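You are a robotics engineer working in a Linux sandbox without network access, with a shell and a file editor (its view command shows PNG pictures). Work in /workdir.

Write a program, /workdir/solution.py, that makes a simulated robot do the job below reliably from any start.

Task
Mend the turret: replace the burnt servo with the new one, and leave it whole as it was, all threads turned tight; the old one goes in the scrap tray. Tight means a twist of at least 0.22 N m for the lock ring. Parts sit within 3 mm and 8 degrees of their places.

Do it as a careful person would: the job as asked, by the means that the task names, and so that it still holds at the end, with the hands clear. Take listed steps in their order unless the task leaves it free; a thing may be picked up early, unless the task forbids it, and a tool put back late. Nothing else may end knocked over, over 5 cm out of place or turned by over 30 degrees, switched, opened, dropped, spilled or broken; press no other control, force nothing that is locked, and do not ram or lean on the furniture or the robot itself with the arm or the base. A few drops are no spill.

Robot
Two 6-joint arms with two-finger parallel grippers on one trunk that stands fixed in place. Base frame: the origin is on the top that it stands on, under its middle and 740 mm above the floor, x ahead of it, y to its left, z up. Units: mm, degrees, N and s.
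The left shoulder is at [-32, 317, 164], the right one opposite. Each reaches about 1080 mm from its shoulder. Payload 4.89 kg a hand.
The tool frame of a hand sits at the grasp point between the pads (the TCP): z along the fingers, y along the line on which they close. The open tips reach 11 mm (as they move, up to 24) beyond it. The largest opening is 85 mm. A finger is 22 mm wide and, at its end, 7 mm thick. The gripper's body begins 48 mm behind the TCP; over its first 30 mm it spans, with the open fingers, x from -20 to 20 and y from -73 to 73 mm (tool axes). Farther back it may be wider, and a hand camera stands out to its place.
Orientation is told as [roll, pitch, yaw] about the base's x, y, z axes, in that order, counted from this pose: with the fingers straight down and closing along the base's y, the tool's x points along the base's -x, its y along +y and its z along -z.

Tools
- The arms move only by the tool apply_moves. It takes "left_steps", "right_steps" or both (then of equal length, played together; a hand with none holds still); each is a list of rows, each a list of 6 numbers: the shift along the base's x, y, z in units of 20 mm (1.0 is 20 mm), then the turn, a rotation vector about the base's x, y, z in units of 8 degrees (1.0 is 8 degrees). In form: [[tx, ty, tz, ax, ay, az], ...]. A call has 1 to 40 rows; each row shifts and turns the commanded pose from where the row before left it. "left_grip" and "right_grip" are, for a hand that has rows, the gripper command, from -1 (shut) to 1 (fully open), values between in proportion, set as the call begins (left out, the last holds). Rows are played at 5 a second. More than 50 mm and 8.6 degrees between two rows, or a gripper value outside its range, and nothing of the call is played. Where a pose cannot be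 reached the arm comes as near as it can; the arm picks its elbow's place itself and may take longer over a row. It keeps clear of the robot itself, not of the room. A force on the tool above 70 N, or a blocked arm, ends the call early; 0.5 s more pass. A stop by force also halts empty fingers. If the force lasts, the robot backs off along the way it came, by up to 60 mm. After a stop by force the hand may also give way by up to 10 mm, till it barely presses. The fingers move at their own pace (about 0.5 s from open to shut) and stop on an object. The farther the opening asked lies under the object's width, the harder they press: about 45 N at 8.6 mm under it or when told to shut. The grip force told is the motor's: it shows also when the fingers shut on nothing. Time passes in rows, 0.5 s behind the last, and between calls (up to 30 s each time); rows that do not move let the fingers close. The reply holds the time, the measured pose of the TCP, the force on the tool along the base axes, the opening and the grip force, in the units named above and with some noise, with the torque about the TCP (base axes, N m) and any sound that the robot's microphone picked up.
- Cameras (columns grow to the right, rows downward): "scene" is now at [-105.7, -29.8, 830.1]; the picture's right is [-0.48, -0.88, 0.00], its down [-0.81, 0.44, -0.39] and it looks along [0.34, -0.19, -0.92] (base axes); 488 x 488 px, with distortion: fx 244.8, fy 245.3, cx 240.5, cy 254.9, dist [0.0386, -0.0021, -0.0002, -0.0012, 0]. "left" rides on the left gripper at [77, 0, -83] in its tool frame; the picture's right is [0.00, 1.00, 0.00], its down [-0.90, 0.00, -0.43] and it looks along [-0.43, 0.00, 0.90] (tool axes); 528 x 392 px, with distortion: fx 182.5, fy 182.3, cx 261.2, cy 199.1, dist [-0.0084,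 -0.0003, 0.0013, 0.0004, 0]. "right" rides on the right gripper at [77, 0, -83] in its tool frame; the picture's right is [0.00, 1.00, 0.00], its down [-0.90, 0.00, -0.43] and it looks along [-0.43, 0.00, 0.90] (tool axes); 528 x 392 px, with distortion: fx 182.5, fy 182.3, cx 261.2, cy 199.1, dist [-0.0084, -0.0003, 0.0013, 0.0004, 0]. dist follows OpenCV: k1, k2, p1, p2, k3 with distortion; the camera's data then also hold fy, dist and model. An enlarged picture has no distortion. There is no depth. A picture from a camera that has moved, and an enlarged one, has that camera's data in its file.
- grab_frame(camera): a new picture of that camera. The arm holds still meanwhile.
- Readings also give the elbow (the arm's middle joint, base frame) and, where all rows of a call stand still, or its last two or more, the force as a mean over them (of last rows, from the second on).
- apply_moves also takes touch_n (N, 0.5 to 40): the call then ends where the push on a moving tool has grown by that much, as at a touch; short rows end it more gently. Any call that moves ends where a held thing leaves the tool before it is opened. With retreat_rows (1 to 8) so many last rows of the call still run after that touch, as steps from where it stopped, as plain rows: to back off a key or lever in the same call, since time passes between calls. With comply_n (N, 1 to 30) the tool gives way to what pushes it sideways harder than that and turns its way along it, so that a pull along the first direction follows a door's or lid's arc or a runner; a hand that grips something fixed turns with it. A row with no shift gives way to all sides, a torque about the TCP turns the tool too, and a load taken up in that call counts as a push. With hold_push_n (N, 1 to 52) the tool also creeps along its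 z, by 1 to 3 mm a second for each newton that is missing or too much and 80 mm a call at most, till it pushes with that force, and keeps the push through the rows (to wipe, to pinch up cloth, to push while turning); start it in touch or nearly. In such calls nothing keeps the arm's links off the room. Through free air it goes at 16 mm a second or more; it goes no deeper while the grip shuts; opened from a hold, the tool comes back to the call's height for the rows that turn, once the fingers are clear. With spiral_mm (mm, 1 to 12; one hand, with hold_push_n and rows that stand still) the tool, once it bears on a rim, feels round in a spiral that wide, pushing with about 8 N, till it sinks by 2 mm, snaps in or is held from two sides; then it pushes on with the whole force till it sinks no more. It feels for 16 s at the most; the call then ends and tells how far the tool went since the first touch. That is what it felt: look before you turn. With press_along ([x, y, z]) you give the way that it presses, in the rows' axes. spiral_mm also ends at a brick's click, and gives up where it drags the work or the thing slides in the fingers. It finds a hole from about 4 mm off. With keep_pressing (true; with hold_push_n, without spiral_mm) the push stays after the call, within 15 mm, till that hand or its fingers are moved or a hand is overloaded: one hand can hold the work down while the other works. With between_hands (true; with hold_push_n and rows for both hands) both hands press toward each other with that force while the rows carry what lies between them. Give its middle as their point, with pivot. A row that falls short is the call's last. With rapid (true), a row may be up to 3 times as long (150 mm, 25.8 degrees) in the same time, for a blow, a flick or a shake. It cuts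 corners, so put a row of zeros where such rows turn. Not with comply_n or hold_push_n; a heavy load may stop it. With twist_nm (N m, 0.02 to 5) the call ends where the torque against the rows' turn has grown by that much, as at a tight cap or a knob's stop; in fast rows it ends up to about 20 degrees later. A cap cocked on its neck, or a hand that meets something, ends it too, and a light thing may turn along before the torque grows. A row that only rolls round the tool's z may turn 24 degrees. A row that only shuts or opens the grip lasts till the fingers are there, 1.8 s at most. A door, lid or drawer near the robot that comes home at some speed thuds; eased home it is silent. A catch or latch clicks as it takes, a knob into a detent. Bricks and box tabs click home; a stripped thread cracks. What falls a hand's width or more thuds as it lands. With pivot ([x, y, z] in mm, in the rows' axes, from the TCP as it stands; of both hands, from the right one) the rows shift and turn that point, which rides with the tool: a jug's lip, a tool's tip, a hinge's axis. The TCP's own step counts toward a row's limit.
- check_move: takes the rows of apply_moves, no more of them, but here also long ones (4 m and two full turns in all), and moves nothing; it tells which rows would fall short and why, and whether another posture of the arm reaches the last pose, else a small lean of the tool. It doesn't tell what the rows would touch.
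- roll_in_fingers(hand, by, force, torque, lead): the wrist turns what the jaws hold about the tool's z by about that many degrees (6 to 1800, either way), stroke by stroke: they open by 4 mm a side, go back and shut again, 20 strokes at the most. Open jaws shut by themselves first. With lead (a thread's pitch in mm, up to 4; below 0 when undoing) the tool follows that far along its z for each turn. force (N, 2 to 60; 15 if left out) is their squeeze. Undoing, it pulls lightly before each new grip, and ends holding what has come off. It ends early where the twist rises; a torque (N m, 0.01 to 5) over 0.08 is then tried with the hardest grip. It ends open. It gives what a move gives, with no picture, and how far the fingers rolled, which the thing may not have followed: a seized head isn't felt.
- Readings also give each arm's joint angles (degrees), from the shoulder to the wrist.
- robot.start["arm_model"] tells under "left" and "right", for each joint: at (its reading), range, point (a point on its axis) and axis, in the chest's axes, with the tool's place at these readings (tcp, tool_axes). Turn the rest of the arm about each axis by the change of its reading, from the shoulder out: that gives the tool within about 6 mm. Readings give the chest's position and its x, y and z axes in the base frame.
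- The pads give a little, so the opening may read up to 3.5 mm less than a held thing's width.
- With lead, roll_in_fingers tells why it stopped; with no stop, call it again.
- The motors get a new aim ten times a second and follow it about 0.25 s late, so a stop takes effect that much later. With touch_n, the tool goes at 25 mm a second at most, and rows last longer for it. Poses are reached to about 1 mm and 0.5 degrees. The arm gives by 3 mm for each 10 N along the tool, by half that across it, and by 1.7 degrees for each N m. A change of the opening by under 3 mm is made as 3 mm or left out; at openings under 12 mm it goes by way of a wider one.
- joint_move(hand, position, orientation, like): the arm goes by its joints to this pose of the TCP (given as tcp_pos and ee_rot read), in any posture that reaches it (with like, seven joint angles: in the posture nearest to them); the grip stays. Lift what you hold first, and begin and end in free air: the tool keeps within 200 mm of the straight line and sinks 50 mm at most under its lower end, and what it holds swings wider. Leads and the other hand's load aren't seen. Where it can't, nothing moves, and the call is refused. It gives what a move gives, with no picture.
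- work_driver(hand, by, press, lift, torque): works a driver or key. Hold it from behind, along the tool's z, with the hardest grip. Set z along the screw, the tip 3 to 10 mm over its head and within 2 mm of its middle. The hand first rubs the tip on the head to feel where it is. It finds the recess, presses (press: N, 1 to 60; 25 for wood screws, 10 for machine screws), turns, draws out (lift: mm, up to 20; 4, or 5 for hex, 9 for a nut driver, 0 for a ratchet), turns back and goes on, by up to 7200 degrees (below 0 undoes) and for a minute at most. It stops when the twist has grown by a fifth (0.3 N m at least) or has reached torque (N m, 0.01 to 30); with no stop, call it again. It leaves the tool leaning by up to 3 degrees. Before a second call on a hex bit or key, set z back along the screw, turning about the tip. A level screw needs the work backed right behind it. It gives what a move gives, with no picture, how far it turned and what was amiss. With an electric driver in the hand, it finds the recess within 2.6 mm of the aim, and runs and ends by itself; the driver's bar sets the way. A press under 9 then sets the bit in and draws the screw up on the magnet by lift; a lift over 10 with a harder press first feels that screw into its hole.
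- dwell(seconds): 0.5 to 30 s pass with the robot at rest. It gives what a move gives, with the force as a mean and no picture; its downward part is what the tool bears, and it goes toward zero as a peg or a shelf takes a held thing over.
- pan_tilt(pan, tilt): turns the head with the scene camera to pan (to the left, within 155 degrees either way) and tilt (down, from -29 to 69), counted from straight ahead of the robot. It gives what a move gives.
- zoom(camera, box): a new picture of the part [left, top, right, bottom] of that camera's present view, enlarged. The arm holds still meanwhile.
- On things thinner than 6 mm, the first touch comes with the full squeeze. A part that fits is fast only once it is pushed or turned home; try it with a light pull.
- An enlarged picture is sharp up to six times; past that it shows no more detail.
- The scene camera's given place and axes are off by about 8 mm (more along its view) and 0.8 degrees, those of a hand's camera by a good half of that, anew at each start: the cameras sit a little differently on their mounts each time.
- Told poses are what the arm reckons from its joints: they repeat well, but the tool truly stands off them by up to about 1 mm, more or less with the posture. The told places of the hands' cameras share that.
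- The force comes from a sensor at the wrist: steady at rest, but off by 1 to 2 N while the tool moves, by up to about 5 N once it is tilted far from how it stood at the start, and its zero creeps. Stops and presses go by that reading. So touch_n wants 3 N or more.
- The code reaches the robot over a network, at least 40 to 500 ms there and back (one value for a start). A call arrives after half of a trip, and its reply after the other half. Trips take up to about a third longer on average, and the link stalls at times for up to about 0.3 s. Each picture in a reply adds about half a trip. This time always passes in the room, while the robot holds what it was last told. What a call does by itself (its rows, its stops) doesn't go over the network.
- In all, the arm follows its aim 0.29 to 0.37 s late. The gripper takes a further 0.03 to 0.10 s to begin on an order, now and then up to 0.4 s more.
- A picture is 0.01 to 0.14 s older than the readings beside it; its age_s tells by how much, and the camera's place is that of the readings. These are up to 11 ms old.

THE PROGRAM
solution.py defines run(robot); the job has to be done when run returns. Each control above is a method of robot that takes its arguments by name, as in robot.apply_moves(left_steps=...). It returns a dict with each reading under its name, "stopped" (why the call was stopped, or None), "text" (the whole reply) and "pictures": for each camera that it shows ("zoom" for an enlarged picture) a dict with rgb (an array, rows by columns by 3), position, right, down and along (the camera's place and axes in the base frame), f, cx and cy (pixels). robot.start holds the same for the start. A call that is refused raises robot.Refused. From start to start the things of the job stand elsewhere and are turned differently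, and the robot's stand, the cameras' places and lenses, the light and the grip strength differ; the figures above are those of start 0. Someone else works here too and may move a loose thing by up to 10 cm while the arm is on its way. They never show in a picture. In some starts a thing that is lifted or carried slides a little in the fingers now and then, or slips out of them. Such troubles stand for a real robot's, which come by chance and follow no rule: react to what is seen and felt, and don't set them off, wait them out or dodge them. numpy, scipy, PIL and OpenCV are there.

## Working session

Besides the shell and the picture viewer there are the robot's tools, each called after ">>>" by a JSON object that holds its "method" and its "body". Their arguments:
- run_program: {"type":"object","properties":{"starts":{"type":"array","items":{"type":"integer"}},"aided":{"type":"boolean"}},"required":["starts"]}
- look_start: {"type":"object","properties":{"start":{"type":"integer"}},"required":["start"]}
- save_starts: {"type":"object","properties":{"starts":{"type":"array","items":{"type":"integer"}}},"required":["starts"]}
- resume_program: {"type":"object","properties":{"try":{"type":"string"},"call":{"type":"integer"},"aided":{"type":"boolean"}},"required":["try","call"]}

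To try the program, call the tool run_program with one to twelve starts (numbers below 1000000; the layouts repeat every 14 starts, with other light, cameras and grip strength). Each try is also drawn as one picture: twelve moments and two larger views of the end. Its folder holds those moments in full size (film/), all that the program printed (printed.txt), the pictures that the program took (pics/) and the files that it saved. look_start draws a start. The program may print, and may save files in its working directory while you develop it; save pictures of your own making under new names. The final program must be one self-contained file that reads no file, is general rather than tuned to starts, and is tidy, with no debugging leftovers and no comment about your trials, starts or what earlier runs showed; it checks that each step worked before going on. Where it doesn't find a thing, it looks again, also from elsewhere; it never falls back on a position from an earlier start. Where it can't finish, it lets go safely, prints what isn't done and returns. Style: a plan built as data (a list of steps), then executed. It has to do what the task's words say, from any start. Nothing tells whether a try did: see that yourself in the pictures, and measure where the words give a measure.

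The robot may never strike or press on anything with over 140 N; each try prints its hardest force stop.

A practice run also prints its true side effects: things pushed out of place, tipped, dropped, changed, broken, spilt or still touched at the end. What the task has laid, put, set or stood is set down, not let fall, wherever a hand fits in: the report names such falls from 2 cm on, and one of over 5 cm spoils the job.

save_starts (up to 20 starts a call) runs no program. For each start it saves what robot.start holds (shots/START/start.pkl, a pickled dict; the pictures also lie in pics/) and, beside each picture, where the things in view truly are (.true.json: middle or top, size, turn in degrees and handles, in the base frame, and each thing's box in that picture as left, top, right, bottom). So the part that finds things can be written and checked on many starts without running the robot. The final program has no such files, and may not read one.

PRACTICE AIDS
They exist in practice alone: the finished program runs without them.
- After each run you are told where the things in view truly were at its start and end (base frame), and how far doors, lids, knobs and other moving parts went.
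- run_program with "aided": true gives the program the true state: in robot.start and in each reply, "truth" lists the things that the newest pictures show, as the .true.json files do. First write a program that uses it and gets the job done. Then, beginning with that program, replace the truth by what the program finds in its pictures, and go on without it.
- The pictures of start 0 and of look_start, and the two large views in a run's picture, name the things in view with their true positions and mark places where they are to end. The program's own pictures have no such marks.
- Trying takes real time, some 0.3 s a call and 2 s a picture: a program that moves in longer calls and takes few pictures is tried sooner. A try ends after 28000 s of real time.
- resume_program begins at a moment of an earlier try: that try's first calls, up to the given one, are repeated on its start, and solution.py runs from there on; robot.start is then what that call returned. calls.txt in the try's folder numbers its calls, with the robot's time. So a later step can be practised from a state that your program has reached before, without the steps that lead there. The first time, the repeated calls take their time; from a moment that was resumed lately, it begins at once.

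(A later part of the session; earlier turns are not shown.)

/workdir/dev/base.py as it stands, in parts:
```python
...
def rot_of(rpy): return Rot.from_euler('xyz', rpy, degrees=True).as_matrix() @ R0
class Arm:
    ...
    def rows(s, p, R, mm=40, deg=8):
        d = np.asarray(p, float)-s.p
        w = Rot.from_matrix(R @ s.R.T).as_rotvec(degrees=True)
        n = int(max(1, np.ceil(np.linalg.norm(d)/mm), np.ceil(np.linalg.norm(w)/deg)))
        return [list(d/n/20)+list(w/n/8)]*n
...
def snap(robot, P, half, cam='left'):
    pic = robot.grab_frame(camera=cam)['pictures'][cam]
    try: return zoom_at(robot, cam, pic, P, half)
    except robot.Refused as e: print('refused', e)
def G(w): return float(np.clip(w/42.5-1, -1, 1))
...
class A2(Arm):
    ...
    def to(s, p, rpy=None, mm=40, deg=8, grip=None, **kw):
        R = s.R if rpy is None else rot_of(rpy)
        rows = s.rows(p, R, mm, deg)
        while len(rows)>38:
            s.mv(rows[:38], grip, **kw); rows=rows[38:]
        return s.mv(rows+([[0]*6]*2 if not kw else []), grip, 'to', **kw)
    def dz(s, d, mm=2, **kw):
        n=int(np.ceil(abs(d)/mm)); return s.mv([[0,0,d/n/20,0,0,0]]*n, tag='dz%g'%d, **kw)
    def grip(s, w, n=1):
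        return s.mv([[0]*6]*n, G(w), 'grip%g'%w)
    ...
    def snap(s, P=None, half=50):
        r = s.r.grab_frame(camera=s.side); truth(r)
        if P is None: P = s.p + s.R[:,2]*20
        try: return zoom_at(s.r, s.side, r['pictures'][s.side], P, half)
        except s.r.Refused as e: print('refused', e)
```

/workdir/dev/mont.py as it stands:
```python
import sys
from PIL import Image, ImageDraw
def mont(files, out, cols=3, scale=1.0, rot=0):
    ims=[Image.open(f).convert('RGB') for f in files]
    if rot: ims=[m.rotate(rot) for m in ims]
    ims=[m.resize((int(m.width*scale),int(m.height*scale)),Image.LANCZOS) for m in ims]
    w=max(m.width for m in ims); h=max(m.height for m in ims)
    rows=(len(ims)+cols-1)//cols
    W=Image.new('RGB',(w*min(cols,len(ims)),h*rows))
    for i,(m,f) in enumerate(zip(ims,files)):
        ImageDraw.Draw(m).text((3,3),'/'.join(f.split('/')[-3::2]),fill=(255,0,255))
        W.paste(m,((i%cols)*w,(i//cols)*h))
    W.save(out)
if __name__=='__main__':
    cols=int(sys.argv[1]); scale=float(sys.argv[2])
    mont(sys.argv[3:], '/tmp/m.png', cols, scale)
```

```bash
cd /workdir; grep -E '^(to|mv|dz|grip|roll|   T lock|   T burnt)' runs/009_start0/printed.txt | cut -c1-150 | head -44; ls runs/009_start0/pics/*zoom.png | wc -l; python3 dev/mont.py 4 0.92 $(ls runs/009_start0/pics/*zoom.png | tail -14); tail -1 runs/009_start0/calls.txt
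```

```text
to 180.5 [235.4, -305.4, 125.6] [-0.1, 0.1, 0.2] F [-0.4, 0.1, -0.7] T [-0.01, -0.06, -0.01] w 58.8 44.3 None
   T lock ring [234.0, -305.0, 106.0] 30.0 0 [99.0, 113.0]
   T burnt servo [235.0, -305.0, 44.0] -90.0 0 [23.0, 66.0]
to 183.4 [349.8, -89.5, 124.1] [-0.1, 0.1, 0.2] F [-0.1, -0.6, -0.1] T [0.1, -0.04, -0.01] w 58.8 44.9 None
to 185.6 [349.5, -89.7, 35.2] [-0.1, 0.1, 0.2] F [-0.3, -0.4, 0.0] T [0.07, -0.06, 0.01] w 58.8 44.5 None
dz-20 187.9 [349.8, -90.0, 26.4] [-0.1, 0.1, 0.2] F [-0.5, -0.3, 0.3] T [0.04, -0.1, 0.01] w 58.8 43.9 stopped in row 9 (left hand): the force on the 
grip75 189.0 [349.8, -89.9, 26.3] [-0.1, 0.1, 0.2] F [-0.2, -0.2, -0.3] T [0.03, -0.04, 0.01] w 74.8 0.1 None
   T lock ring [348.0, -83.0, 7.0] 30.0 0 [0.0, 14.0]
   T burnt servo [235.0, -305.0, 44.0] -90.0 0 [23.0, 66.0]
to 191.1 [349.9, -89.9, 130.3] [-0.1, 0.1, 0.2] F [-0.1, -0.3, -0.8] T [0.04, -0.03, 0.0] w 74.8 0.0 None
   T lock ring [348.0, -83.0, 7.0] 30.0 0 [0.0, 14.0]
   T burnt servo [235.0, -305.0, 44.0] -90.0 0 [23.0, 66.0]
to 193.8 [259.8, -306.0, 129.9] [-0.1, 0.1, 0.2] F [-0.1, 0.4, -0.3] T [-0.05, -0.01, 0.01] w 85.2 0.1 None
   T lock ring [348.0, -83.0, 7.0] 30.0 0 [0.0, 14.0]
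   T burnt servo [235.0, -305.0, 44.0] -90.0 0 [23.0, 66.0]
to 197.7 [235.1, -274.4, 129.7] [-0.3, -0.1, -90.2] F [-0.1, -0.4, -0.1] T [0.07, -0.02, 0.0] w 85.2 0.0 None
   T lock ring [348.0, -83.0, 7.0] 30.0 0 [0.0, 14.0]
   T burnt servo [235.0, -305.0, 44.0] -90.0 0 [23.0, 66.0]
to 199.4 [234.4, -305.2, 130.0] [-0.3, -0.1, -90.1] F [-0.3, 0.6, 0.0] T [-0.08, -0.04, 0.01] w 36.0 0.0 None
to 201.4 [235.1, -305.3, 72.2] [-0.3, -0.1, -90.1] F [-0.4, -0.2, 0.3] T [0.03, -0.09, 0.01] w 36.0 0.1 None
   T lock ring [348.0, -83.0, 7.0] 30.0 0 [0.0, 14.0]
   T burnt servo [235.0, -305.0, 44.0] -90.0 0 [23.0, 66.0]
grip0 202.9 [235.1, -305.3, 72.3] [-0.3, -0.1, -90.1] F [-0.4, -0.2, 0.5] T [0.04, -0.08, 0.01] w 16.0 44.6 None
grip0 204.2 [235.1, -305.3, 72.3] [-0.3, -0.1, -90.1] F [-0.1, -0.1, 0.3] T [0.03, -0.04, 0.01] w 16.0 44.5 None
   T lock ring [348.0, -83.0, 7.0] 30.0 0 [0.0, 14.0]
   T burnt servo [235.0, -305.0, 44.0] -90.0 0 [23.0, 66.0]
dz2 205.7 [235.1, -305.1, 73.8] [-0.3, -0.1, -90.1] F [0.3, -0.2, -0.3] T [0.02, 0.01, 0.01] w 16.0 44.4 None
dz2 206.9 [235.0, -305.3, 75.7] [-0.3, -0.1, -90.1] F [0.1, -0.3, -0.8] T [0.03, 0.01, 0.0] w 16.0 45.0 None
dz2 208.0 [235.2, -305.1, 77.6] [-0.3, -0.1, -90.1] F [-0.1, -0.4, -0.7] T [0.06, -0.03, -0.01] w 16.0 44.4 None
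dz2 209.2 [235.0, -305.1, 79.6] [-0.3, -0.1, -90.1] F [-0.4, -0.2, -0.8] T [0.04, -0.06, 0.0] w 16.0 45.1 None
dz36 211.7 [234.8, -305.1, 115.9] [-0.3, -0.1, -90.1] F [-0.2, -0.1, -0.6] T [0.02, -0.06, 0.0] w 16.0 44.7 None
   T lock ring [348.0, -83.0, 7.0] 30.0 0 [0.0, 14.0]
   T burnt servo [235.0, -305.0, 88.0] -90.0 0 [66.0, 110.0]
to 214.2 [169.0, -117.8, 116.1] [-0.3, -0.1, -90.1] F [-0.5, -0.3, -0.7] T [0.05, -0.08, 0.0] w 16.0 44.8 None
to 215.9 [169.2, -118.3, 66.1] [-0.3, -0.1, -90.1] F [-0.4, 0.2, 0.1] T [-0.02, -0.06, 0.01] w 16.0 44.7 None
dz-25 218.6 [169.2, -118.1, 53.7] [-0.3, -0.1, -90.1] F [-0.2, -0.5, 0.6] T [0.04, -0.06, 0.02] w 16.0 44.8 stopped in row 10 (left hand): the force o
grip36 219.8 [169.2, -118.1, 53.6] [-0.3, -0.1, -90.1] F [-0.1, -0.3, 0.4] T [0.04, -0.03, 0.01] w 35.6 0.0 None
   T lock ring [348.0, -83.0, 7.0] 30.0 0 [0.0, 14.0]
   T burnt servo [169.0, -118.0, 26.0] -90.0 0 [4.0, 48.0]
to 221.9 [169.3, -118.2, 130.2] [-0.3, -0.1, -90.1] F [-0.2, 0.1, -0.7] T [0.0, -0.05, 0.0] w 35.6 0.1 None
   T lock ring [348.0, -83.0, 7.0] 30.0 0 [0.0, 14.0]
   T burnt servo [169.0, -118.0, 26.0] -90.0 0 [4.0, 48.0]
to 224.2 [234.4, -239.7, 110.2] [-0.3, -0.1, -90.1] F [-0.3, 0.1, -0.2] T [0.0, -0.05, -0.01] w 35.6 0.1 None
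   T lock ring [348.0, -83.0, 7.0] 30.0 0 [0.0, 14.0]
15
185 233.5 s apply_moves
```

View /tmp/m.png

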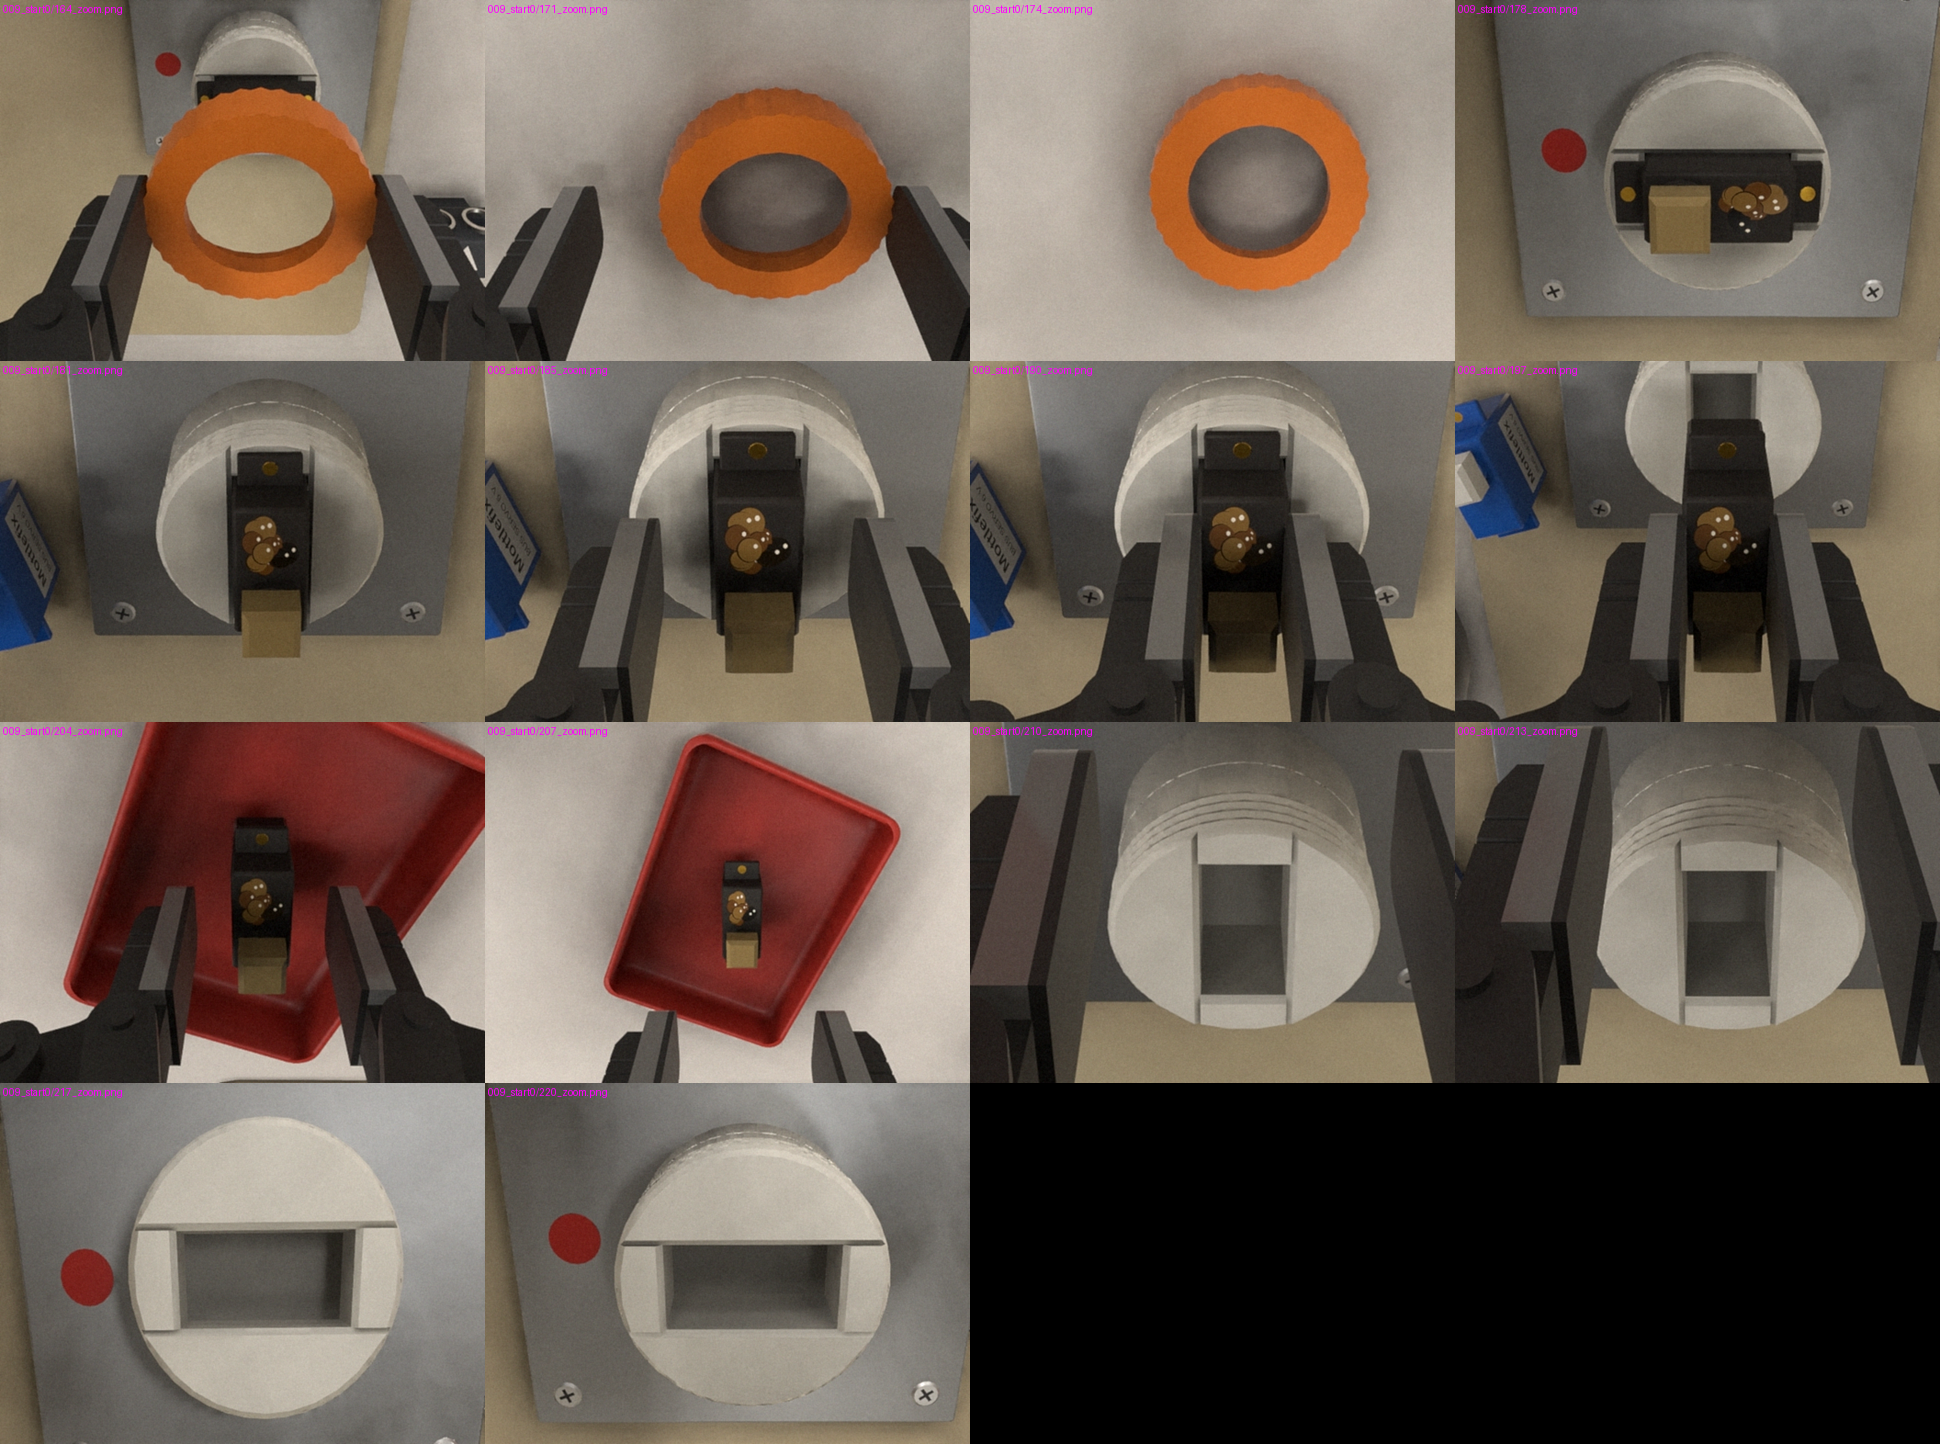

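```bash
cd /workdir; cat dev/base.py > solution.py; cat >> solution.py <<'EOF'
def run(robot):
    L = A2(robot, 'left')
    L.to([200,-290,130],[0,0,-73]); 
    L.to([155,-299,130],[0,0,-73], grip=1); L.snap([164,-328,35],35)
    L.to([164,-328,130],[0,0,-73], grip=G(36)); L.to([164,-328,52], mm=15); L.snap(half=35)
    L.grip(0); L.grip(0,3); L.snap(half=35)
    L.to([164,-328,125], mm=15); L.snap(half=35)
    L.to([235,-305,125])
    L.to([235,-305,125],[0,0,0]); L.to([235,-305,125],[0,0,90]); L.snap(half=35)
    L.to([235,-305,100],[0,0,90]); L.snap(half=35)
    L.dz(-35,1.5,touch_n=6)
    L.grip(0,3); L.snap(half=35)
    L.grip(36); L.to([235,-305,130], mm=20); L.snap([235,-305,50],40)
    L.to([320,-83,130],[0,0,0], grip=G(80)); L.to([348,-83,130]); L.to([348,-83,25], mm=20); L.snap()
    L.grip(0); L.grip(0,3); L.snap()
    L.to([348,-83,110]); L.to([235,-305,110]); L.to([235,-305,78],mm=10); L.snap()
    L.dz(-20,1,touch_n=5); L.grip(0,3); L.snap()
EOF
```

```text
(no output)
```

>>> {"method": "resume_program", "body": {"try": "009_start0", "call": 185, "aided": true}}

```text
start 0: the program ran to its end; ended at 291 s after 49 calls; force stops 0; side effects: none; picture: runs/010_start0/film.png
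truly, at the start (base frame, mm): new servo middle [164.0, -328.0, 24.0], turned 107.0 degrees; scanner head middle [233.0, -313.0, 75.0], turned -90.0 degrees; lock ring middle [235.0, -305.0, 42.0], turned -90.0 degrees; burnt servo middle [235.0, -305.0, 44.0], turned -90.0 degrees; scrap tray top [169.0, -118.0, 4.0], turned -113.0 degrees; leaflet middle [557.0, -404.0, 133.0], turned -92.0 degrees; red-topped wall middle [372.0, 104.0, 23.0], turned -90.0 degrees; red-topped wall middle [326.0, 104.0, 23.0], turned -90.0 degrees; green-topped wall middle [280.0, 104.0, 23.0], turned -90.0 degrees; red-topped wall middle [234.0, 104.0, 23.0], turned -90.0 degrees; red-topped wall middle [188.0, 104.0, 23.0], turned -90.0 degrees; red scrap tray middle [169.0, -118.0, 13.0], turned -113.0 degrees
truly, at the end (base frame, mm): new servo middle [164.0, -328.0, 24.0], turned 107.0 degrees; scanner head middle [329.0, -200.0, 17.0], turned -90.0 degrees; lock ring middle [279.0, -26.0, 7.0], turned 43.0 degrees; burnt servo middle [169.0, -118.0, 26.0], turned -90.0 degrees; scrap tray top [169.0, -118.0, 4.0], turned -113.0 degrees; red scrap tray middle [169.0, -118.0, 13.0], turned -113.0 degrees; leaflet middle [557.0, -404.0, 133.0], turned -92.0 degrees; folded orange t-shirt middle [-80.0, -876.0, 52.0], turned 171.0 degrees; red-topped wall middle [234.0, 104.0, 23.0], turned -90.0 degrees; green-topped wall middle [280.0, 104.0, 23.0], turned -90.0 degrees; red-topped wall middle [188.0, 104.0, 23.0], turned -90.0 degrees; folded orange t-shirt middle [-74.0, -877.0, 31.0], turned 172.0 degrees; red-topped wall middle [326.0, 104.0, 23.0], turned -90.0 degrees; folded orange t-shirt middle [-72.0, -869.0, 10.0], turned 169.0 degrees; red-topped wall middle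 [372.0, 104.0, 23.0], turned -90.0 degrees
107.0 0 [2.0, 46.0]
   T scanner head [329.0, -200.0, 17.0] -90.0 0 [0.0, 34.0]
   T lock ring [348.0, -83.0, 7.0] 30.0 0 [0.0, 14.0]
   T burnt servo [169.0, -118.0, 26.0] -90.0 0 [4.0, 48.0]
to 271.6 [319.9, -82.9, 130.3] [0.2, 0.0, 0.1] F [-0.6, -1.2, 0.1] T [0.18, -0.1, 0.0] w 80.0 0.1 None
to 272.9 [348.5, -82.9, 129.9] [0.2, 0.1, 0.1] F [-0.7, 0.0, 0.2] T [-0.01, -0.11, -0.01] w 80.0 0.1 None
to 275.2 [347.8, -82.5, 25.4] [0.2, 0.0, 0.1] F [-0.1, 0.0, 0.1] T [0.0, -0.04, 0.02] w 80.0 0.0 None
   T new servo [164.0, -328.0, 24.0] 107.0 0 [2.0, 46.0]
   T scanner head [329.0, -200.0, 17.0] -90.0 0 [0.0, 34.0]
   T lock ring [279.0, -26.0, 7.0] 43.0 0 [0.0, 14.0]
   T burnt servo [169.0, -118.0, 26.0] -90.0 0 [4.0, 48.0]
grip0 276.9 [347.8, -82.5, 25.5] [0.2, 0.0, 0.1] F [-0.1, 0.0, 0.2] T [-0.01, -0.03, 0.02] w 0.0 36.1 None
grip0 278.3 [347.8, -82.5, 25.5] [0.2, 0.0, 0.1] F [0.1, -0.1, 0.1] T [0.0, -0.02, 0.02] w 0.0 36.3 None
   T new servo [164.0, -328.0, 24.0] 107.0 0 [2.0, 46.0]
   T scanner head [329.0, -200.0, 17.0] -90.0 0 [0.0, 34.0]
   T lock ring [279.0, -26.0, 7.0] 43.0 0 [0.0, 14.0]
   T burnt servo [169.0, -118.0, 26.0] -90.0 0 [4.0, 48.0]
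to 280.4 [347.9, -83.4, 109.8] [0.0, -0.1, 0.1] F [-0.7, 0.0, -0.6] T [0.01, -0.11, 0.0] w 0.0 36.5 None
to 282.9 [235.0, -305.5, 109.9] [0.0, -0.1, 0.1] F [-0.1, 0.2, -0.4] T [-0.01, -0.02, 0.0] w 0.0 36.1 None
to 284.9 [235.2, -305.3, 78.0] [0.0, -0.1, 0.1] F [-0.2, -0.4, -0.1] T [0.07, -0.05, 0.0] w 0.0 36.1 None
   T new servo [164.0, -328.0, 24.0] 107.0 0 [2.0, 46.0]
   T scanner head [329.0, -200.0, 17.0] -90.0 0 [0.0, 34.0]
   T lock ring [279.0, -26.0, 7.0] 43.0 0 [0.0, 14.0]
   T burnt servo [169.0, -118.0, 26.0] -90.0 0 [4.0, 48.0]
dz-20 288.9 [235.4, -305.4, 66.1] [0.0, -0.1, 0.1] F [-0.3, -0.5, 1.1] T [0.04, -0.07, 0.01] w 0.0 35.9 stopped in row 16 (left hand): the force on the tool changed by as much as was asked; the commanded pose now lies on the row's line, as far along as the tool got
   X ["stopped in row 16 (left hand): the force on the tool changed by as much as was asked; the commanded pose now lies on the row's line, as far along as the tool got"]
grip0 290.3 [235.4, -305.4, 66.1] [0.0, -0.1, 0.1] F [-0.5, -0.1, 0.5] T [0.01, -0.07, 0.01] w 0.0 35.9 None
   T new servo [164.0, -328.0, 24.0] 107.0 0 [2.0, 46.0]
   T scanner head [329.0, -200.0, 17.0] -90.0 0 [0.0, 34.0]
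   T lock ring [279.0, -26.0, 7.0] 43.0 0 [0.0, 14.0]
   T burnt servo [169.0, -118.0, 26.0] -90.0 0 [4.0, 48.0]
```

```bash
cd /workdir; grep -E '^(to|mv|dz|grip|roll|   X)' runs/010_start0/printed.txt | cut -c1-260 | head -34; python3 dev/mont.py 4 0.92 $(ls runs/010_start0/pics/*zoom.png | tail -12); tail -49 runs/010_start0/calls.txt | tr '\n' ';'
```

```text
to 236.7 [199.4, -290.1, 130.5] [0.1, 0.0, -73.2] F [0.4, -0.3, -0.4] T [0.06, 0.04, 0.0] w 35.6 0.0 None
to 238.2 [155.8, -298.4, 130.1] [-0.3, -0.3, -73.1] F [0.6, 0.0, -0.1] T [0.0, 0.09, 0.01] w 85.2 0.0 None
to 240.2 [160.5, -317.0, 129.8] [0.0, -0.1, -73.2] F [-0.6, 0.0, -0.3] T [-0.01, -0.08, 0.0] w 36.4 0.1 None
   X ['left hand out of reach, approached as far as the arm can: row 1 (row 1: the arm would meet the other arm; short by 12.0 mm and 0.0 degrees)']
to 241.7 [162.8, -323.0, 86.8] [0.0, 0.0, -73.2] F [-0.4, 0.0, 0.3] T [0.0, -0.07, 0.0] w 36.4 0.1 None
   X ['left hand out of reach, approached as far as the arm can: row 4 (row 4: the arm would meet the other arm; short by 9.0 mm and 0.0 degrees)']
grip0 243.2 [162.7, -323.0, 86.9] [0.0, -0.1, -73.2] F [-0.4, -0.1, 0.2] T [0.02, -0.07, 0.01] w 0.0 32.7 None
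grip0 244.6 [162.7, -323.0, 86.9] [0.0, -0.1, -73.2] F [-0.3, -0.2, 0.0] T [0.03, -0.06, 0.0] w 0.0 32.8 None
to 246.7 [163.4, -328.4, 124.8] [0.0, -0.1, -73.2] F [-0.2, 0.0, -0.6] T [0.01, -0.06, -0.01] w 0.0 32.4 None
to 248.6 [235.5, -304.8, 124.7] [0.0, -0.1, -73.2] F [-0.8, -0.4, -0.3] T [0.05, -0.13, 0.01] w 0.0 32.5 None
to 251.7 [234.5, -305.0, 124.6] [0.1, -0.1, 0.0] F [-0.3, -0.4, -0.1] T [0.06, -0.04, 0.01] w 0.0 32.5 None
to 255.3 [234.5, -305.0, 124.4] [-0.2, 0.0, 90.4] F [-0.4, 0.0, -0.4] T [0.02, -0.08, 0.01] w 0.0 33.3 None
to 257.0 [234.6, -305.1, 100.7] [0.2, 0.3, 89.9] F [-0.2, -0.2, 0.2] T [0.04, -0.05, 0.01] w 0.0 32.4 None
dz-35 262.9 [234.9, -305.1, 64.5] [0.2, 0.3, 89.9] F [-0.5, -0.5, 0.4] T [0.08, -0.08, 0.01] w 0.0 32.5 None
grip0 264.2 [234.9, -305.1, 64.6] [0.2, 0.3, 89.9] F [-0.2, -0.1, -0.1] T [0.02, -0.04, 0.0] w 0.0 32.6 None
grip36 265.7 [234.5, -305.1, 65.2] [0.1, 0.2, 89.9] F [-1.2, 0.1, 1.9] T [0.06, -0.07, 0.02] w 36.0 0.1 None
to 267.7 [235.1, -304.9, 128.9] [0.2, 0.3, 89.9] F [-0.6, -0.2, -0.6] T [0.03, -0.09, 0.01] w 36.0 0.0 None
to 271.6 [319.9, -82.9, 130.3] [0.2, 0.0, 0.1] F [-0.6, -1.2, 0.1] T [0.18, -0.1, 0.0] w 80.0 0.1 None
to 272.9 [348.5, -82.9, 129.9] [0.2, 0.1, 0.1] F [-0.7, 0.0, 0.2] T [-0.01, -0.11, -0.01] w 80.0 0.1 None
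to 275.2 [347.8, -82.5, 25.4] [0.2, 0.0, 0.1] F [-0.1, 0.0, 0.1] T [0.0, -0.04, 0.02] w 80.0 0.0 None
grip0 276.9 [347.8, -82.5, 25.5] [0.2, 0.0, 0.1] F [-0.1, 0.0, 0.2] T [-0.01, -0.03, 0.02] w 0.0 36.1 None
grip0 278.3 [347.8, -82.5, 25.5] [0.2, 0.0, 0.1] F [0.1, -0.1, 0.1] T [0.0, -0.02, 0.02] w 0.0 36.3 None
to 280.4 [347.9, -83.4, 109.8] [0.0, -0.1, 0.1] F [-0.7, 0.0, -0.6] T [0.01, -0.11, 0.0] w 0.0 36.5 None
to 282.9 [235.0, -305.5, 109.9] [0.0, -0.1, 0.1] F [-0.1, 0.2, -0.4] T [-0.01, -0.02, 0.0] w 0.0 36.1 None
to 284.9 [235.2, -305.3, 78.0] [0.0, -0.1, 0.1] F [-0.2, -0.4, -0.1] T [0.07, -0.05, 0.0] w 0.0 36.1 None
dz-20 288.9 [235.4, -305.4, 66.1] [0.0, -0.1, 0.1] F [-0.3, -0.5, 1.1] T [0.04, -0.07, 0.01] w 0.0 35.9 stopped in row 16 (left hand): the force on the tool changed by as much as was asked; the commanded pose now lies on the row's line, as far along as the too
   X ["stopped in row 16 (left hand): the force on the tool changed by as much as was asked; the commanded pose now lies on the row's line, as far along as the tool got"]
grip0 290.3 [235.4, -305.4, 66.1] [0.0, -0.1, 0.1] F [-0.5, -0.1, 0.5] T [0.01, -0.07, 0.01] w 0.0 35.9 None
186 236.7 s apply_moves;187 238.2 s apply_moves;188 238.4 s grab_frame;189 238.6 s zoom;190 240.2 s apply_moves;191 241.7 s apply_moves;192 241.8 s grab_frame;193 242.0 s zoom;194 243.2 s apply_moves;195 244.6 s apply_moves;196 244.7 s grab_frame;197 244.9 s zoom;198 246.7 s apply_moves;199 246.8 s grab_frame;200 247.0 s zoom;201 248.6 s apply_moves;202 251.7 s apply_moves;203 255.3 s apply_moves;204 255.4 s grab_frame;205 255.6 s zoom;206 257.0 s apply_moves;207 257.1 s grab_frame;208 257.2 s zoom;209 262.9 s apply_moves;210 264.2 s apply_moves;211 264.3 s grab_frame;212 264.5 s zoom;213 265.7 s apply_moves;214 267.7 s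 apply_moves;215 267.8 s grab_frame;216 267.9 s zoom;217 271.6 s apply_moves;218 272.9 s apply_moves;219 275.2 s apply_moves;220 275.4 s grab_frame;221 275.5 s zoom;222 276.9 s apply_moves;223 278.3 s apply_moves;224 278.4 s grab_frame;225 278.6 s zoom;226 280.4 s apply_moves;227 282.9 s apply_moves;228 284.9 s apply_moves;229 285.0 s grab_frame;230 285.1 s zoom;231 288.9 s apply_moves;232 290.3 s apply_moves;233 290.4 s grab_frame;234 290.6 s zoom;
```

View /tmp/m.png

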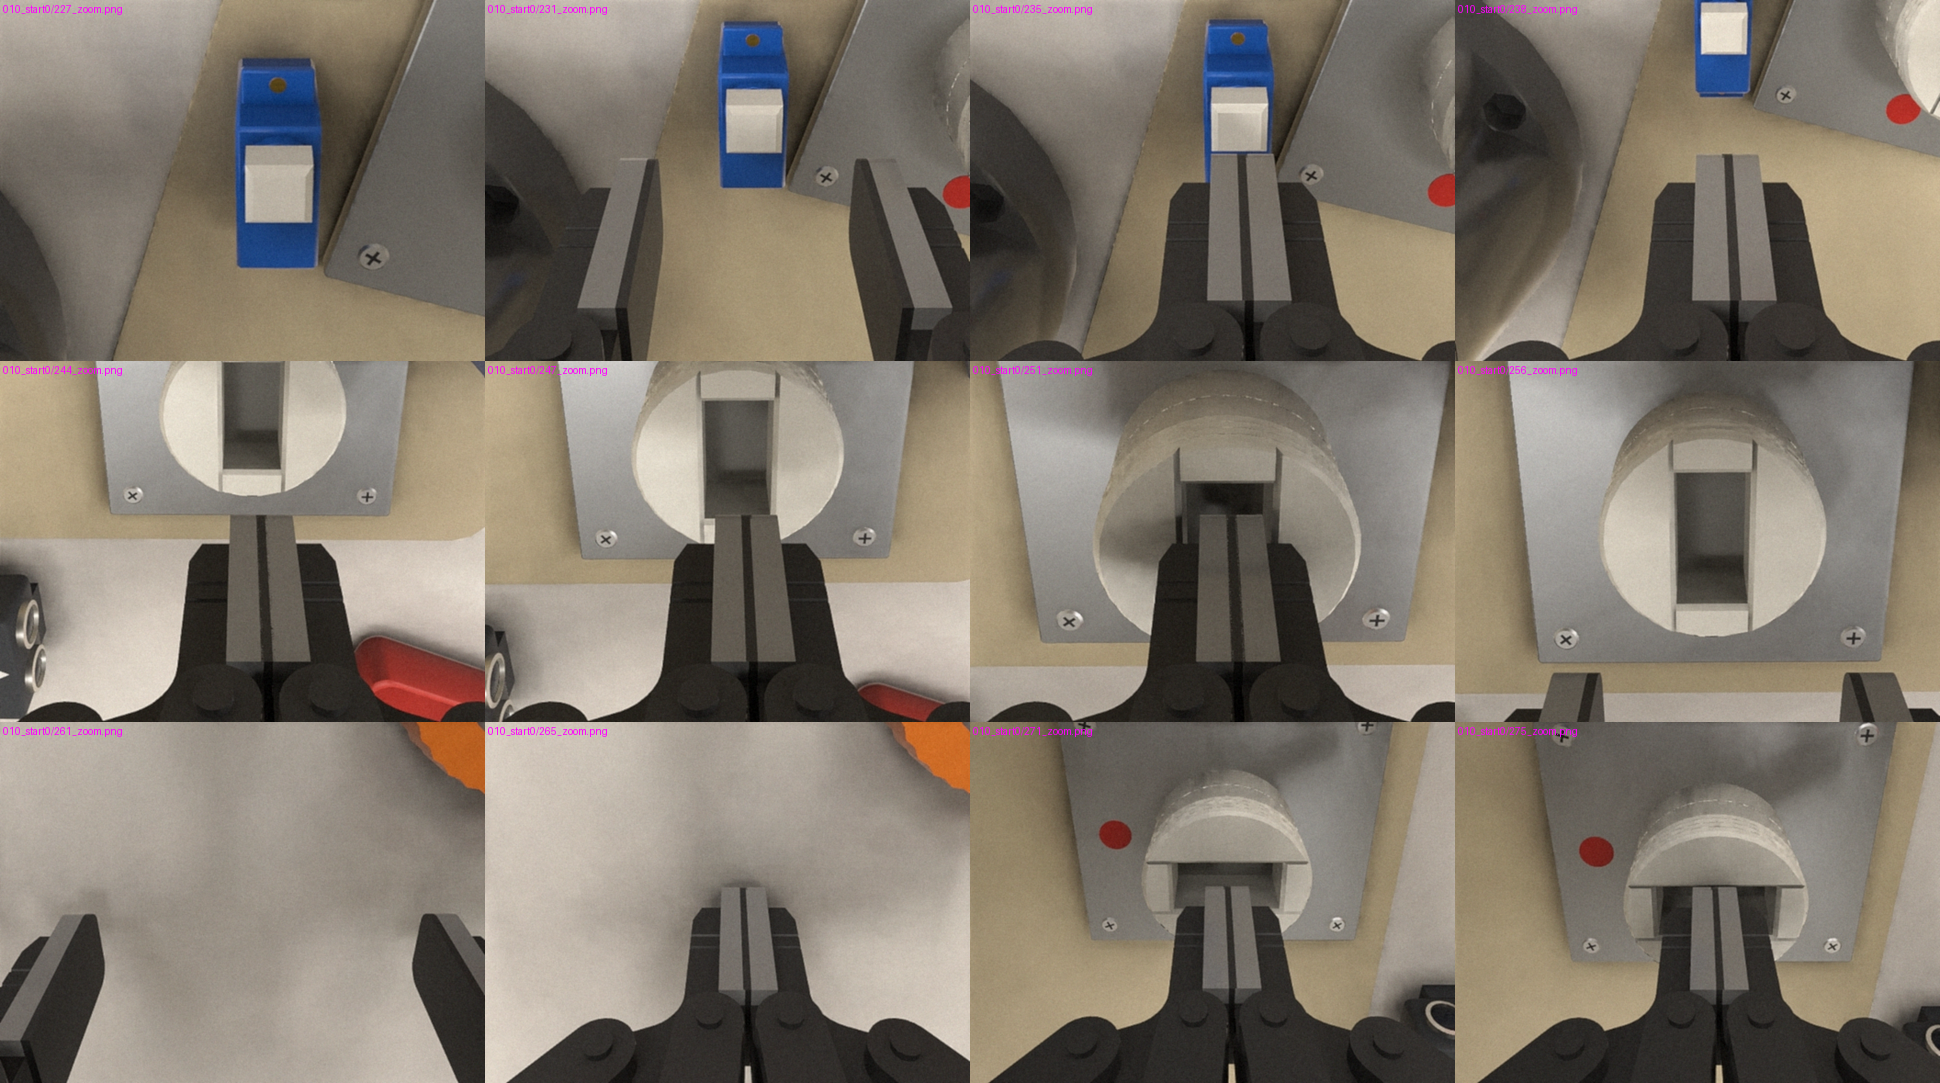

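```bash
cd /workdir; cat dev/base.py > solution.py; cat >> solution.py <<'EOF'
def chk(robot, L, poses):
    p, R = L.p, L.R; rows=[]
    for q, rpy in poses:
        R2 = rot_of(rpy)
        rows.append(list((np.array(q)-p)/20)+list(Rot.from_matrix(R2@R.T).as_rotvec(degrees=True)/8)); p,R=np.array(q,float),R2
    return robot.check_move(left_steps=rows)
def run(robot):
    L = A2(robot, 'left')
    r = chk(robot, L, [([235,-240,130],[0,0,-73]),([164,-328,130],[0,0,-73]),([164,-328,52],[0,0,-73])])
    print({k:v for k,v in r.items() if k not in ('pictures','truth')})
    r = chk(robot, L, [([235,-240,130],[0,0,-46]),([358,-474,100],[0,0,-46]),([358,-474,52],[0,0,-46])])
    print(r['text'])
    r = chk(robot, L, [([235,-240,130],[0,0,-46]),([300,-400,52],[0,0,-46])])
    print(r['text'])
    for x,y,th in [(164,-328,107),(158,-300,176),(358,-474,-46),(356,-416,10),(264,-441,-51),(235,-437,101),(247,-438,65)]:
        for yaw in (th, th+90, th+180, th+270):
            yaw = (yaw+240)%360-240
            out=''
            for t in (-30,-20,-10,0,10,20,30):
                z = rot_of([0,t,yaw])[:,2]
                g = np.array([x,y,30])-z*23
                r = chk(robot, L, [([270,-240,150],[0,0,yaw/2]),([270,-240,150],[0,0,yaw]),(g-z*40,[0,t,yaw]),(g,[0,t,yaw])])
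                tx = r['text']
                out += 'O' if 'other arm' in tx else ('.' if 'short' not in tx.split('\n')[0] or 'no row' in tx else 'x')
            print(x,y,th,yaw,out, tx[:0])
EOF
```

```text
(no output)
```

>>> {"method": "resume_program", "body": {"try": "009_start0", "call": 185}}

```text
start 0: the program ran to its end; ended at 256 s after 199 calls; force stops 0; side effects: none; picture: runs/011_start0/film.png
truly, at the start (base frame, mm): new servo middle [164.0, -328.0, 24.0], turned 107.0 degrees; scanner head middle [233.0, -313.0, 75.0], turned -90.0 degrees; lock ring middle [235.0, -305.0, 42.0], turned -90.0 degrees; burnt servo middle [235.0, -305.0, 44.0], turned -90.0 degrees; scrap tray top [169.0, -118.0, 4.0], turned -113.0 degrees; leaflet middle [557.0, -404.0, 133.0], turned -92.0 degrees; red-topped wall middle [372.0, 104.0, 23.0], turned -90.0 degrees; red-topped wall middle [326.0, 104.0, 23.0], turned -90.0 degrees; green-topped wall middle [280.0, 104.0, 23.0], turned -90.0 degrees; red-topped wall middle [234.0, 104.0, 23.0], turned -90.0 degrees; red-topped wall middle [188.0, 104.0, 23.0], turned -90.0 degrees; red scrap tray middle [169.0, -118.0, 13.0], turned -113.0 degrees
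truly, at the end (base frame, mm): new servo middle [164.0, -328.0, 24.0], turned 107.0 degrees; scanner head middle [329.0, -200.0, 17.0], turned -90.0 degrees; lock ring middle [348.0, -83.0, 7.0], turned 30.0 degrees; burnt servo middle [169.0, -118.0, 26.0], turned -90.0 degrees; scrap tray top [169.0, -118.0, 4.0], turned -113.0 degrees; red scrap tray middle [169.0, -118.0, 13.0], turned -113.0 degrees; leaflet middle [557.0, -404.0, 133.0], turned -92.0 degrees; folded orange t-shirt middle [-80.0, -876.0, 52.0], turned 171.0 degrees; folded orange t-shirt middle [-74.0, -877.0, 31.0], turned 172.0 degrees; green-topped wall middle [280.0, 104.0, 23.0], turned -90.0 degrees; red-topped wall middle [234.0, 104.0, 23.0], turned -90.0 degrees; red-topped wall middle [326.0, 104.0, 23.0], turned -90.0 degrees; folded orange t-shirt middle [-72.0, -869.0, 10.0], turned 169.0 degrees; red-topped wall middle [188.0, 104.0, 23.0], turned -90.0 degrees; red-topped wall middle [372.0, 104.0, 23.0], turned -90.0 degrees
{'stopped': None, 'text': 'left hand would fall short: row 3 (row 3: the arm would meet the other arm; short by 51.0 mm and 0.0 degrees; no clear posture reaches the last pose from here; it does with the tool turned by [-4.0, 14.0, 0.0] degrees about the base axes)', 'left hand would fall short': 'row 3 (row 3: the arm would meet the other arm; short by 51.0 mm and 0.0 degrees; no clear posture reaches the last pose from here; it does with the tool turned by [-4.0, 14.0, 0.0] degrees about the base axes)'}
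left hand would fall short: row 2, 3 (row 2: joint 3 at its end (1 is at the shoulder); short by 35.0 mm and 0.0 degrees; no clear posture reaches the last pose from here; it does with the tool turned by [-22.0, -21.0, 0.0] degrees about the base axes)
every row is in reach
164 -328 107 107 xxxxxxx 
164 -328 107 -163 ....OOO 
164 -328 107 -73 ..xOOOO 
164 -328 107 17 OOOOO.. 
158 -300 176 -184 .....OO 
158 -300 176 -94 .....OO 
158 -300 176 -4 OO..... 
158 -300 176 86 xOOO... 
358 -474 -46 -46 ...xxxx 
358 -474 -46 44 xxxxx.. 
358 -474 -46 -226 xxxx... 
358 -474 -46 -136 ..xxxxx 
356 -416 10 10 x.....x 
356 -416 10 100 xxx.... 
356 -416 10 -170 x.....x 
356 -416 10 -80 ....xxx 
264 -441 -51 -51 ....xxx 
264 -441 -51 39 OxO.... 
264 -441 -51 -231 xxx.... 
264 -441 -51 -141 ....xxx 
235 -437 101 101 xxx.... 
235 -437 101 -169 ....xOO 
235 -437 101 -79 ....xxx 
235 -437 101 11 OOOO... 
247 -438 65 65 xxx.... 
247 -438 65 -205 xxx..OO 
247 -438 65 -115 ....xxx 
247 -438 65 -25 OOO.xxx
```

```bash
cd /workdir; cat >> dev/base.py <<'EOF'
def find(L, name):
    r = L.r.grab_frame(camera='left'); t=r['truth']
    if isinstance(t, dict): t = t.get('things', t)
    for x in t:
        if x['name']==name: return np.array(x['centre']), x['yaw']
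EOF
cat dev/base.py > solution.py; cat >> solution.py <<'EOF'
def run(robot):
    L = A2(robot, 'left')
    z = rot_of([0,-20,-73])[:,2]; g = np.array([164,-328,31])-z*23
    L.to([200,-290,130],[0,0,-73]); 
    L.to(g-z*50,[0,-20,-73], grip=G(36)); L.to(g, mm=15); L.snap(half=35)
    L.grip(0); L.grip(0,3); L.snap(half=35)
    L.to(g+[0,10,30], mm=15); L.to(g+[20,40,70], mm=15); L.snap(half=35)
    L.to([235,-280,125],[0,-20,0]); 
    z = rot_of([0,-20,90])[:,2]; g = np.array([235,-305,51.5])-z*23
    L.to(g+[0,0,45],[0,-20,90]); L.to(g+[0,0,28],[0,-20,90]); L.snap(half=35)
    L.dz(-35,1.5,touch_n=6)
    L.grip(0,3); L.snap(half=35)
    L.grip(36); L.to(g+[0,0,50], mm=20); L.snap([235,-305,50],40)
    L.to([320,-83,130],[0,0,0], grip=G(85)); L.to([348,-83,60]); c,_=find(L,'lock ring'); L.to([c[0],c[1],60]);  c,_=find(L,'lock ring'); L.to([c[0],c[1],60]); L.to([c[0],c[1],25], mm=20); L.snap()
    L.grip(0); L.grip(0,3); L.snap()
    L.to([c[0],c[1],110]); L.to([235,-305,110]); L.to([235,-305,78],mm=10); L.snap()
    L.dz(-20,1,touch_n=5); L.grip(0,3); L.snap()
EOF
```

```text
(no output)
```

>>> {"method": "resume_program", "body": {"try": "009_start0", "call": 185, "aided": true}}

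```text
start 0: the program ran to its end; ended at 292 s after 48 calls; force stops 0; side effects: turret ring is still touched; picture: runs/012_start0/film.png
truly, at the start (base frame, mm): new servo middle [164.0, -328.0, 24.0], turned 107.0 degrees; scanner head middle [233.0, -313.0, 75.0], turned -90.0 degrees; lock ring middle [235.0, -305.0, 42.0], turned -90.0 degrees; burnt servo middle [235.0, -305.0, 44.0], turned -90.0 degrees; scrap tray top [169.0, -118.0, 4.0], turned -113.0 degrees; leaflet middle [557.0, -404.0, 133.0], turned -92.0 degrees; red-topped wall middle [372.0, 104.0, 23.0], turned -90.0 degrees; red-topped wall middle [326.0, 104.0, 23.0], turned -90.0 degrees; green-topped wall middle [280.0, 104.0, 23.0], turned -90.0 degrees; red-topped wall middle [234.0, 104.0, 23.0], turned -90.0 degrees; red-topped wall middle [188.0, 104.0, 23.0], turned -90.0 degrees; red scrap tray middle [169.0, -118.0, 13.0], turned -113.0 degrees
truly, at the end (base frame, mm): new servo middle [235.0, -305.0, 44.0], turned -90.0 degrees; scanner head middle [329.0, -200.0, 17.0], turned -90.0 degrees; lock ring middle [235.0, -305.0, 50.0], turned 44.0 degrees; burnt servo middle [169.0, -118.0, 26.0], turned -90.0 degrees; scrap tray top [169.0, -118.0, 4.0], turned -113.0 degrees; red scrap tray middle [169.0, -118.0, 13.0], turned -113.0 degrees; leaflet middle [557.0, -404.0, 133.0], turned -92.0 degrees; folded orange t-shirt middle [-80.0, -876.0, 52.0], turned 171.0 degrees; red-topped wall middle [234.0, 104.0, 23.0], turned -90.0 degrees; green-topped wall middle [280.0, 104.0, 23.0], turned -90.0 degrees; red-topped wall middle [188.0, 104.0, 23.0], turned -90.0 degrees; folded orange t-shirt middle [-74.0, -877.0, 31.0], turned 172.0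 degrees; red-topped wall middle [326.0, 104.0, 23.0], turned -90.0 degrees; folded orange t-shirt middle [-72.0, -869.0, 10.0], turned 169.0 degrees; red-topped wall middle [372.0, 104.0, 23.0], turned -90.0 degrees
0.1, 0.1, 0.0] F [-0.7, -0.7, -0.3] T [0.11, -0.11, 0.01] w 85.2 0.2 None
to 271.1 [348.2, -82.4, 59.5] [-0.1, 0.1, 0.1] F [-0.7, -0.6, 0.4] T [0.1, -0.11, 0.02] w 85.2 0.0 None
to 273.1 [278.7, -26.5, 60.6] [-0.1, 0.0, 0.1] F [-0.1, -0.7, -0.1] T [0.13, -0.02, 0.0] w 85.2 0.1 None
to 274.6 [279.2, -25.9, 59.8] [-0.1, 0.1, 0.1] F [-0.1, -1.1, 0.1] T [0.17, -0.03, 0.01] w 85.2 0.1 None
to 276.2 [279.3, -25.8, 25.1] [-0.1, 0.1, 0.1] F [-0.6, -0.3, 0.0] T [0.05, -0.1, 0.01] w 85.2 0.0 None
   T new servo [235.0, -305.0, 44.0] -90.0 0 [23.0, 66.0]
   T scanner head [329.0, -200.0, 17.0] -90.0 0 [0.0, 34.0]
   T lock ring [279.0, -26.0, 7.0] 43.0 0 [0.0, 14.0]
   T burnt servo [169.0, -118.0, 26.0] -90.0 0 [4.0, 48.0]
grip0 278.5 [279.2, -25.8, 25.3] [0.0, 0.1, 0.1] F [-0.4, -0.6, -0.2] T [0.1, -0.06, 0.01] w 57.2 45.2 None
grip0 279.9 [279.2, -25.8, 25.3] [0.0, 0.1, 0.1] F [-0.6, -0.2, 0.0] T [0.04, -0.1, 0.01] w 57.2 44.4 None
   T new servo [235.0, -305.0, 44.0] -90.0 0 [23.0, 66.0]
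   T scanner head [329.0, -200.0, 17.0] -90.0 0 [0.0, 34.0]
   T lock ring [278.0, -26.0, 7.0] 44.0 0 [0.0, 14.0]
   T burnt servo [169.0, -118.0, 26.0] -90.0 0 [4.0, 48.0]
to 281.9 [278.4, -26.2, 109.8] [0.0, 0.1, 0.1] F [-0.3, -0.7, -0.6] T [0.11, -0.04, 0.0] w 57.2 44.8 None
to 284.7 [235.1, -305.1, 109.3] [-0.1, 0.1, 0.1] F [-0.2, 0.0, -0.3] T [0.01, -0.04, 0.01] w 57.2 44.8 None
to 286.6 [235.5, -305.2, 78.4] [0.0, 0.1, 0.1] F [-0.4, -0.4, -0.3] T [0.06, -0.06, 0.01] w 57.2 44.4 None
   T new servo [235.0, -305.0, 44.0] -90.0 0 [23.0, 66.0]
   T scanner head [329.0, -200.0, 17.0] -90.0 0 [0.0, 34.0]
   T lock ring [235.0, -306.0, 60.0] 44.0 0 [53.0, 67.0]
   T burnt servo [169.0, -118.0, 26.0] -90.0 0 [4.0, 48.0]
dz-20 290.0 [235.8, -305.0, 68.6] [0.0, 0.1, 0.0] F [-0.2, 0.0, 0.1] T [0.1, -0.07, 0.0] w 57.2 44.6 stopped in row 12 (left hand): the force on the tool changed by as much as was asked; the commanded pose now lies on the row's line, as far along as the tool got
   X ["stopped in row 12 (left hand): the force on the tool changed by as much as was asked; the commanded pose now lies on the row's line, as far along as the tool got"]
grip0 291.3 [235.8, -305.0, 68.6] [0.1, 0.1, 0.0] F [0.9, 2.4, 0.3] T [0.11, -0.09, -0.01] w 57.2 45.2 None
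   T new servo [235.0, -305.0, 44.0] -90.0 0 [23.0, 66.0]
   T scanner head [329.0, -200.0, 17.0] -90.0 0 [0.0, 34.0]
   T lock ring [235.0, -305.0, 50.0] 44.0 0 [43.0, 57.0]
   T burnt servo [169.0, -118.0, 26.0] -90.0 0 [4.0, 48.0]
```

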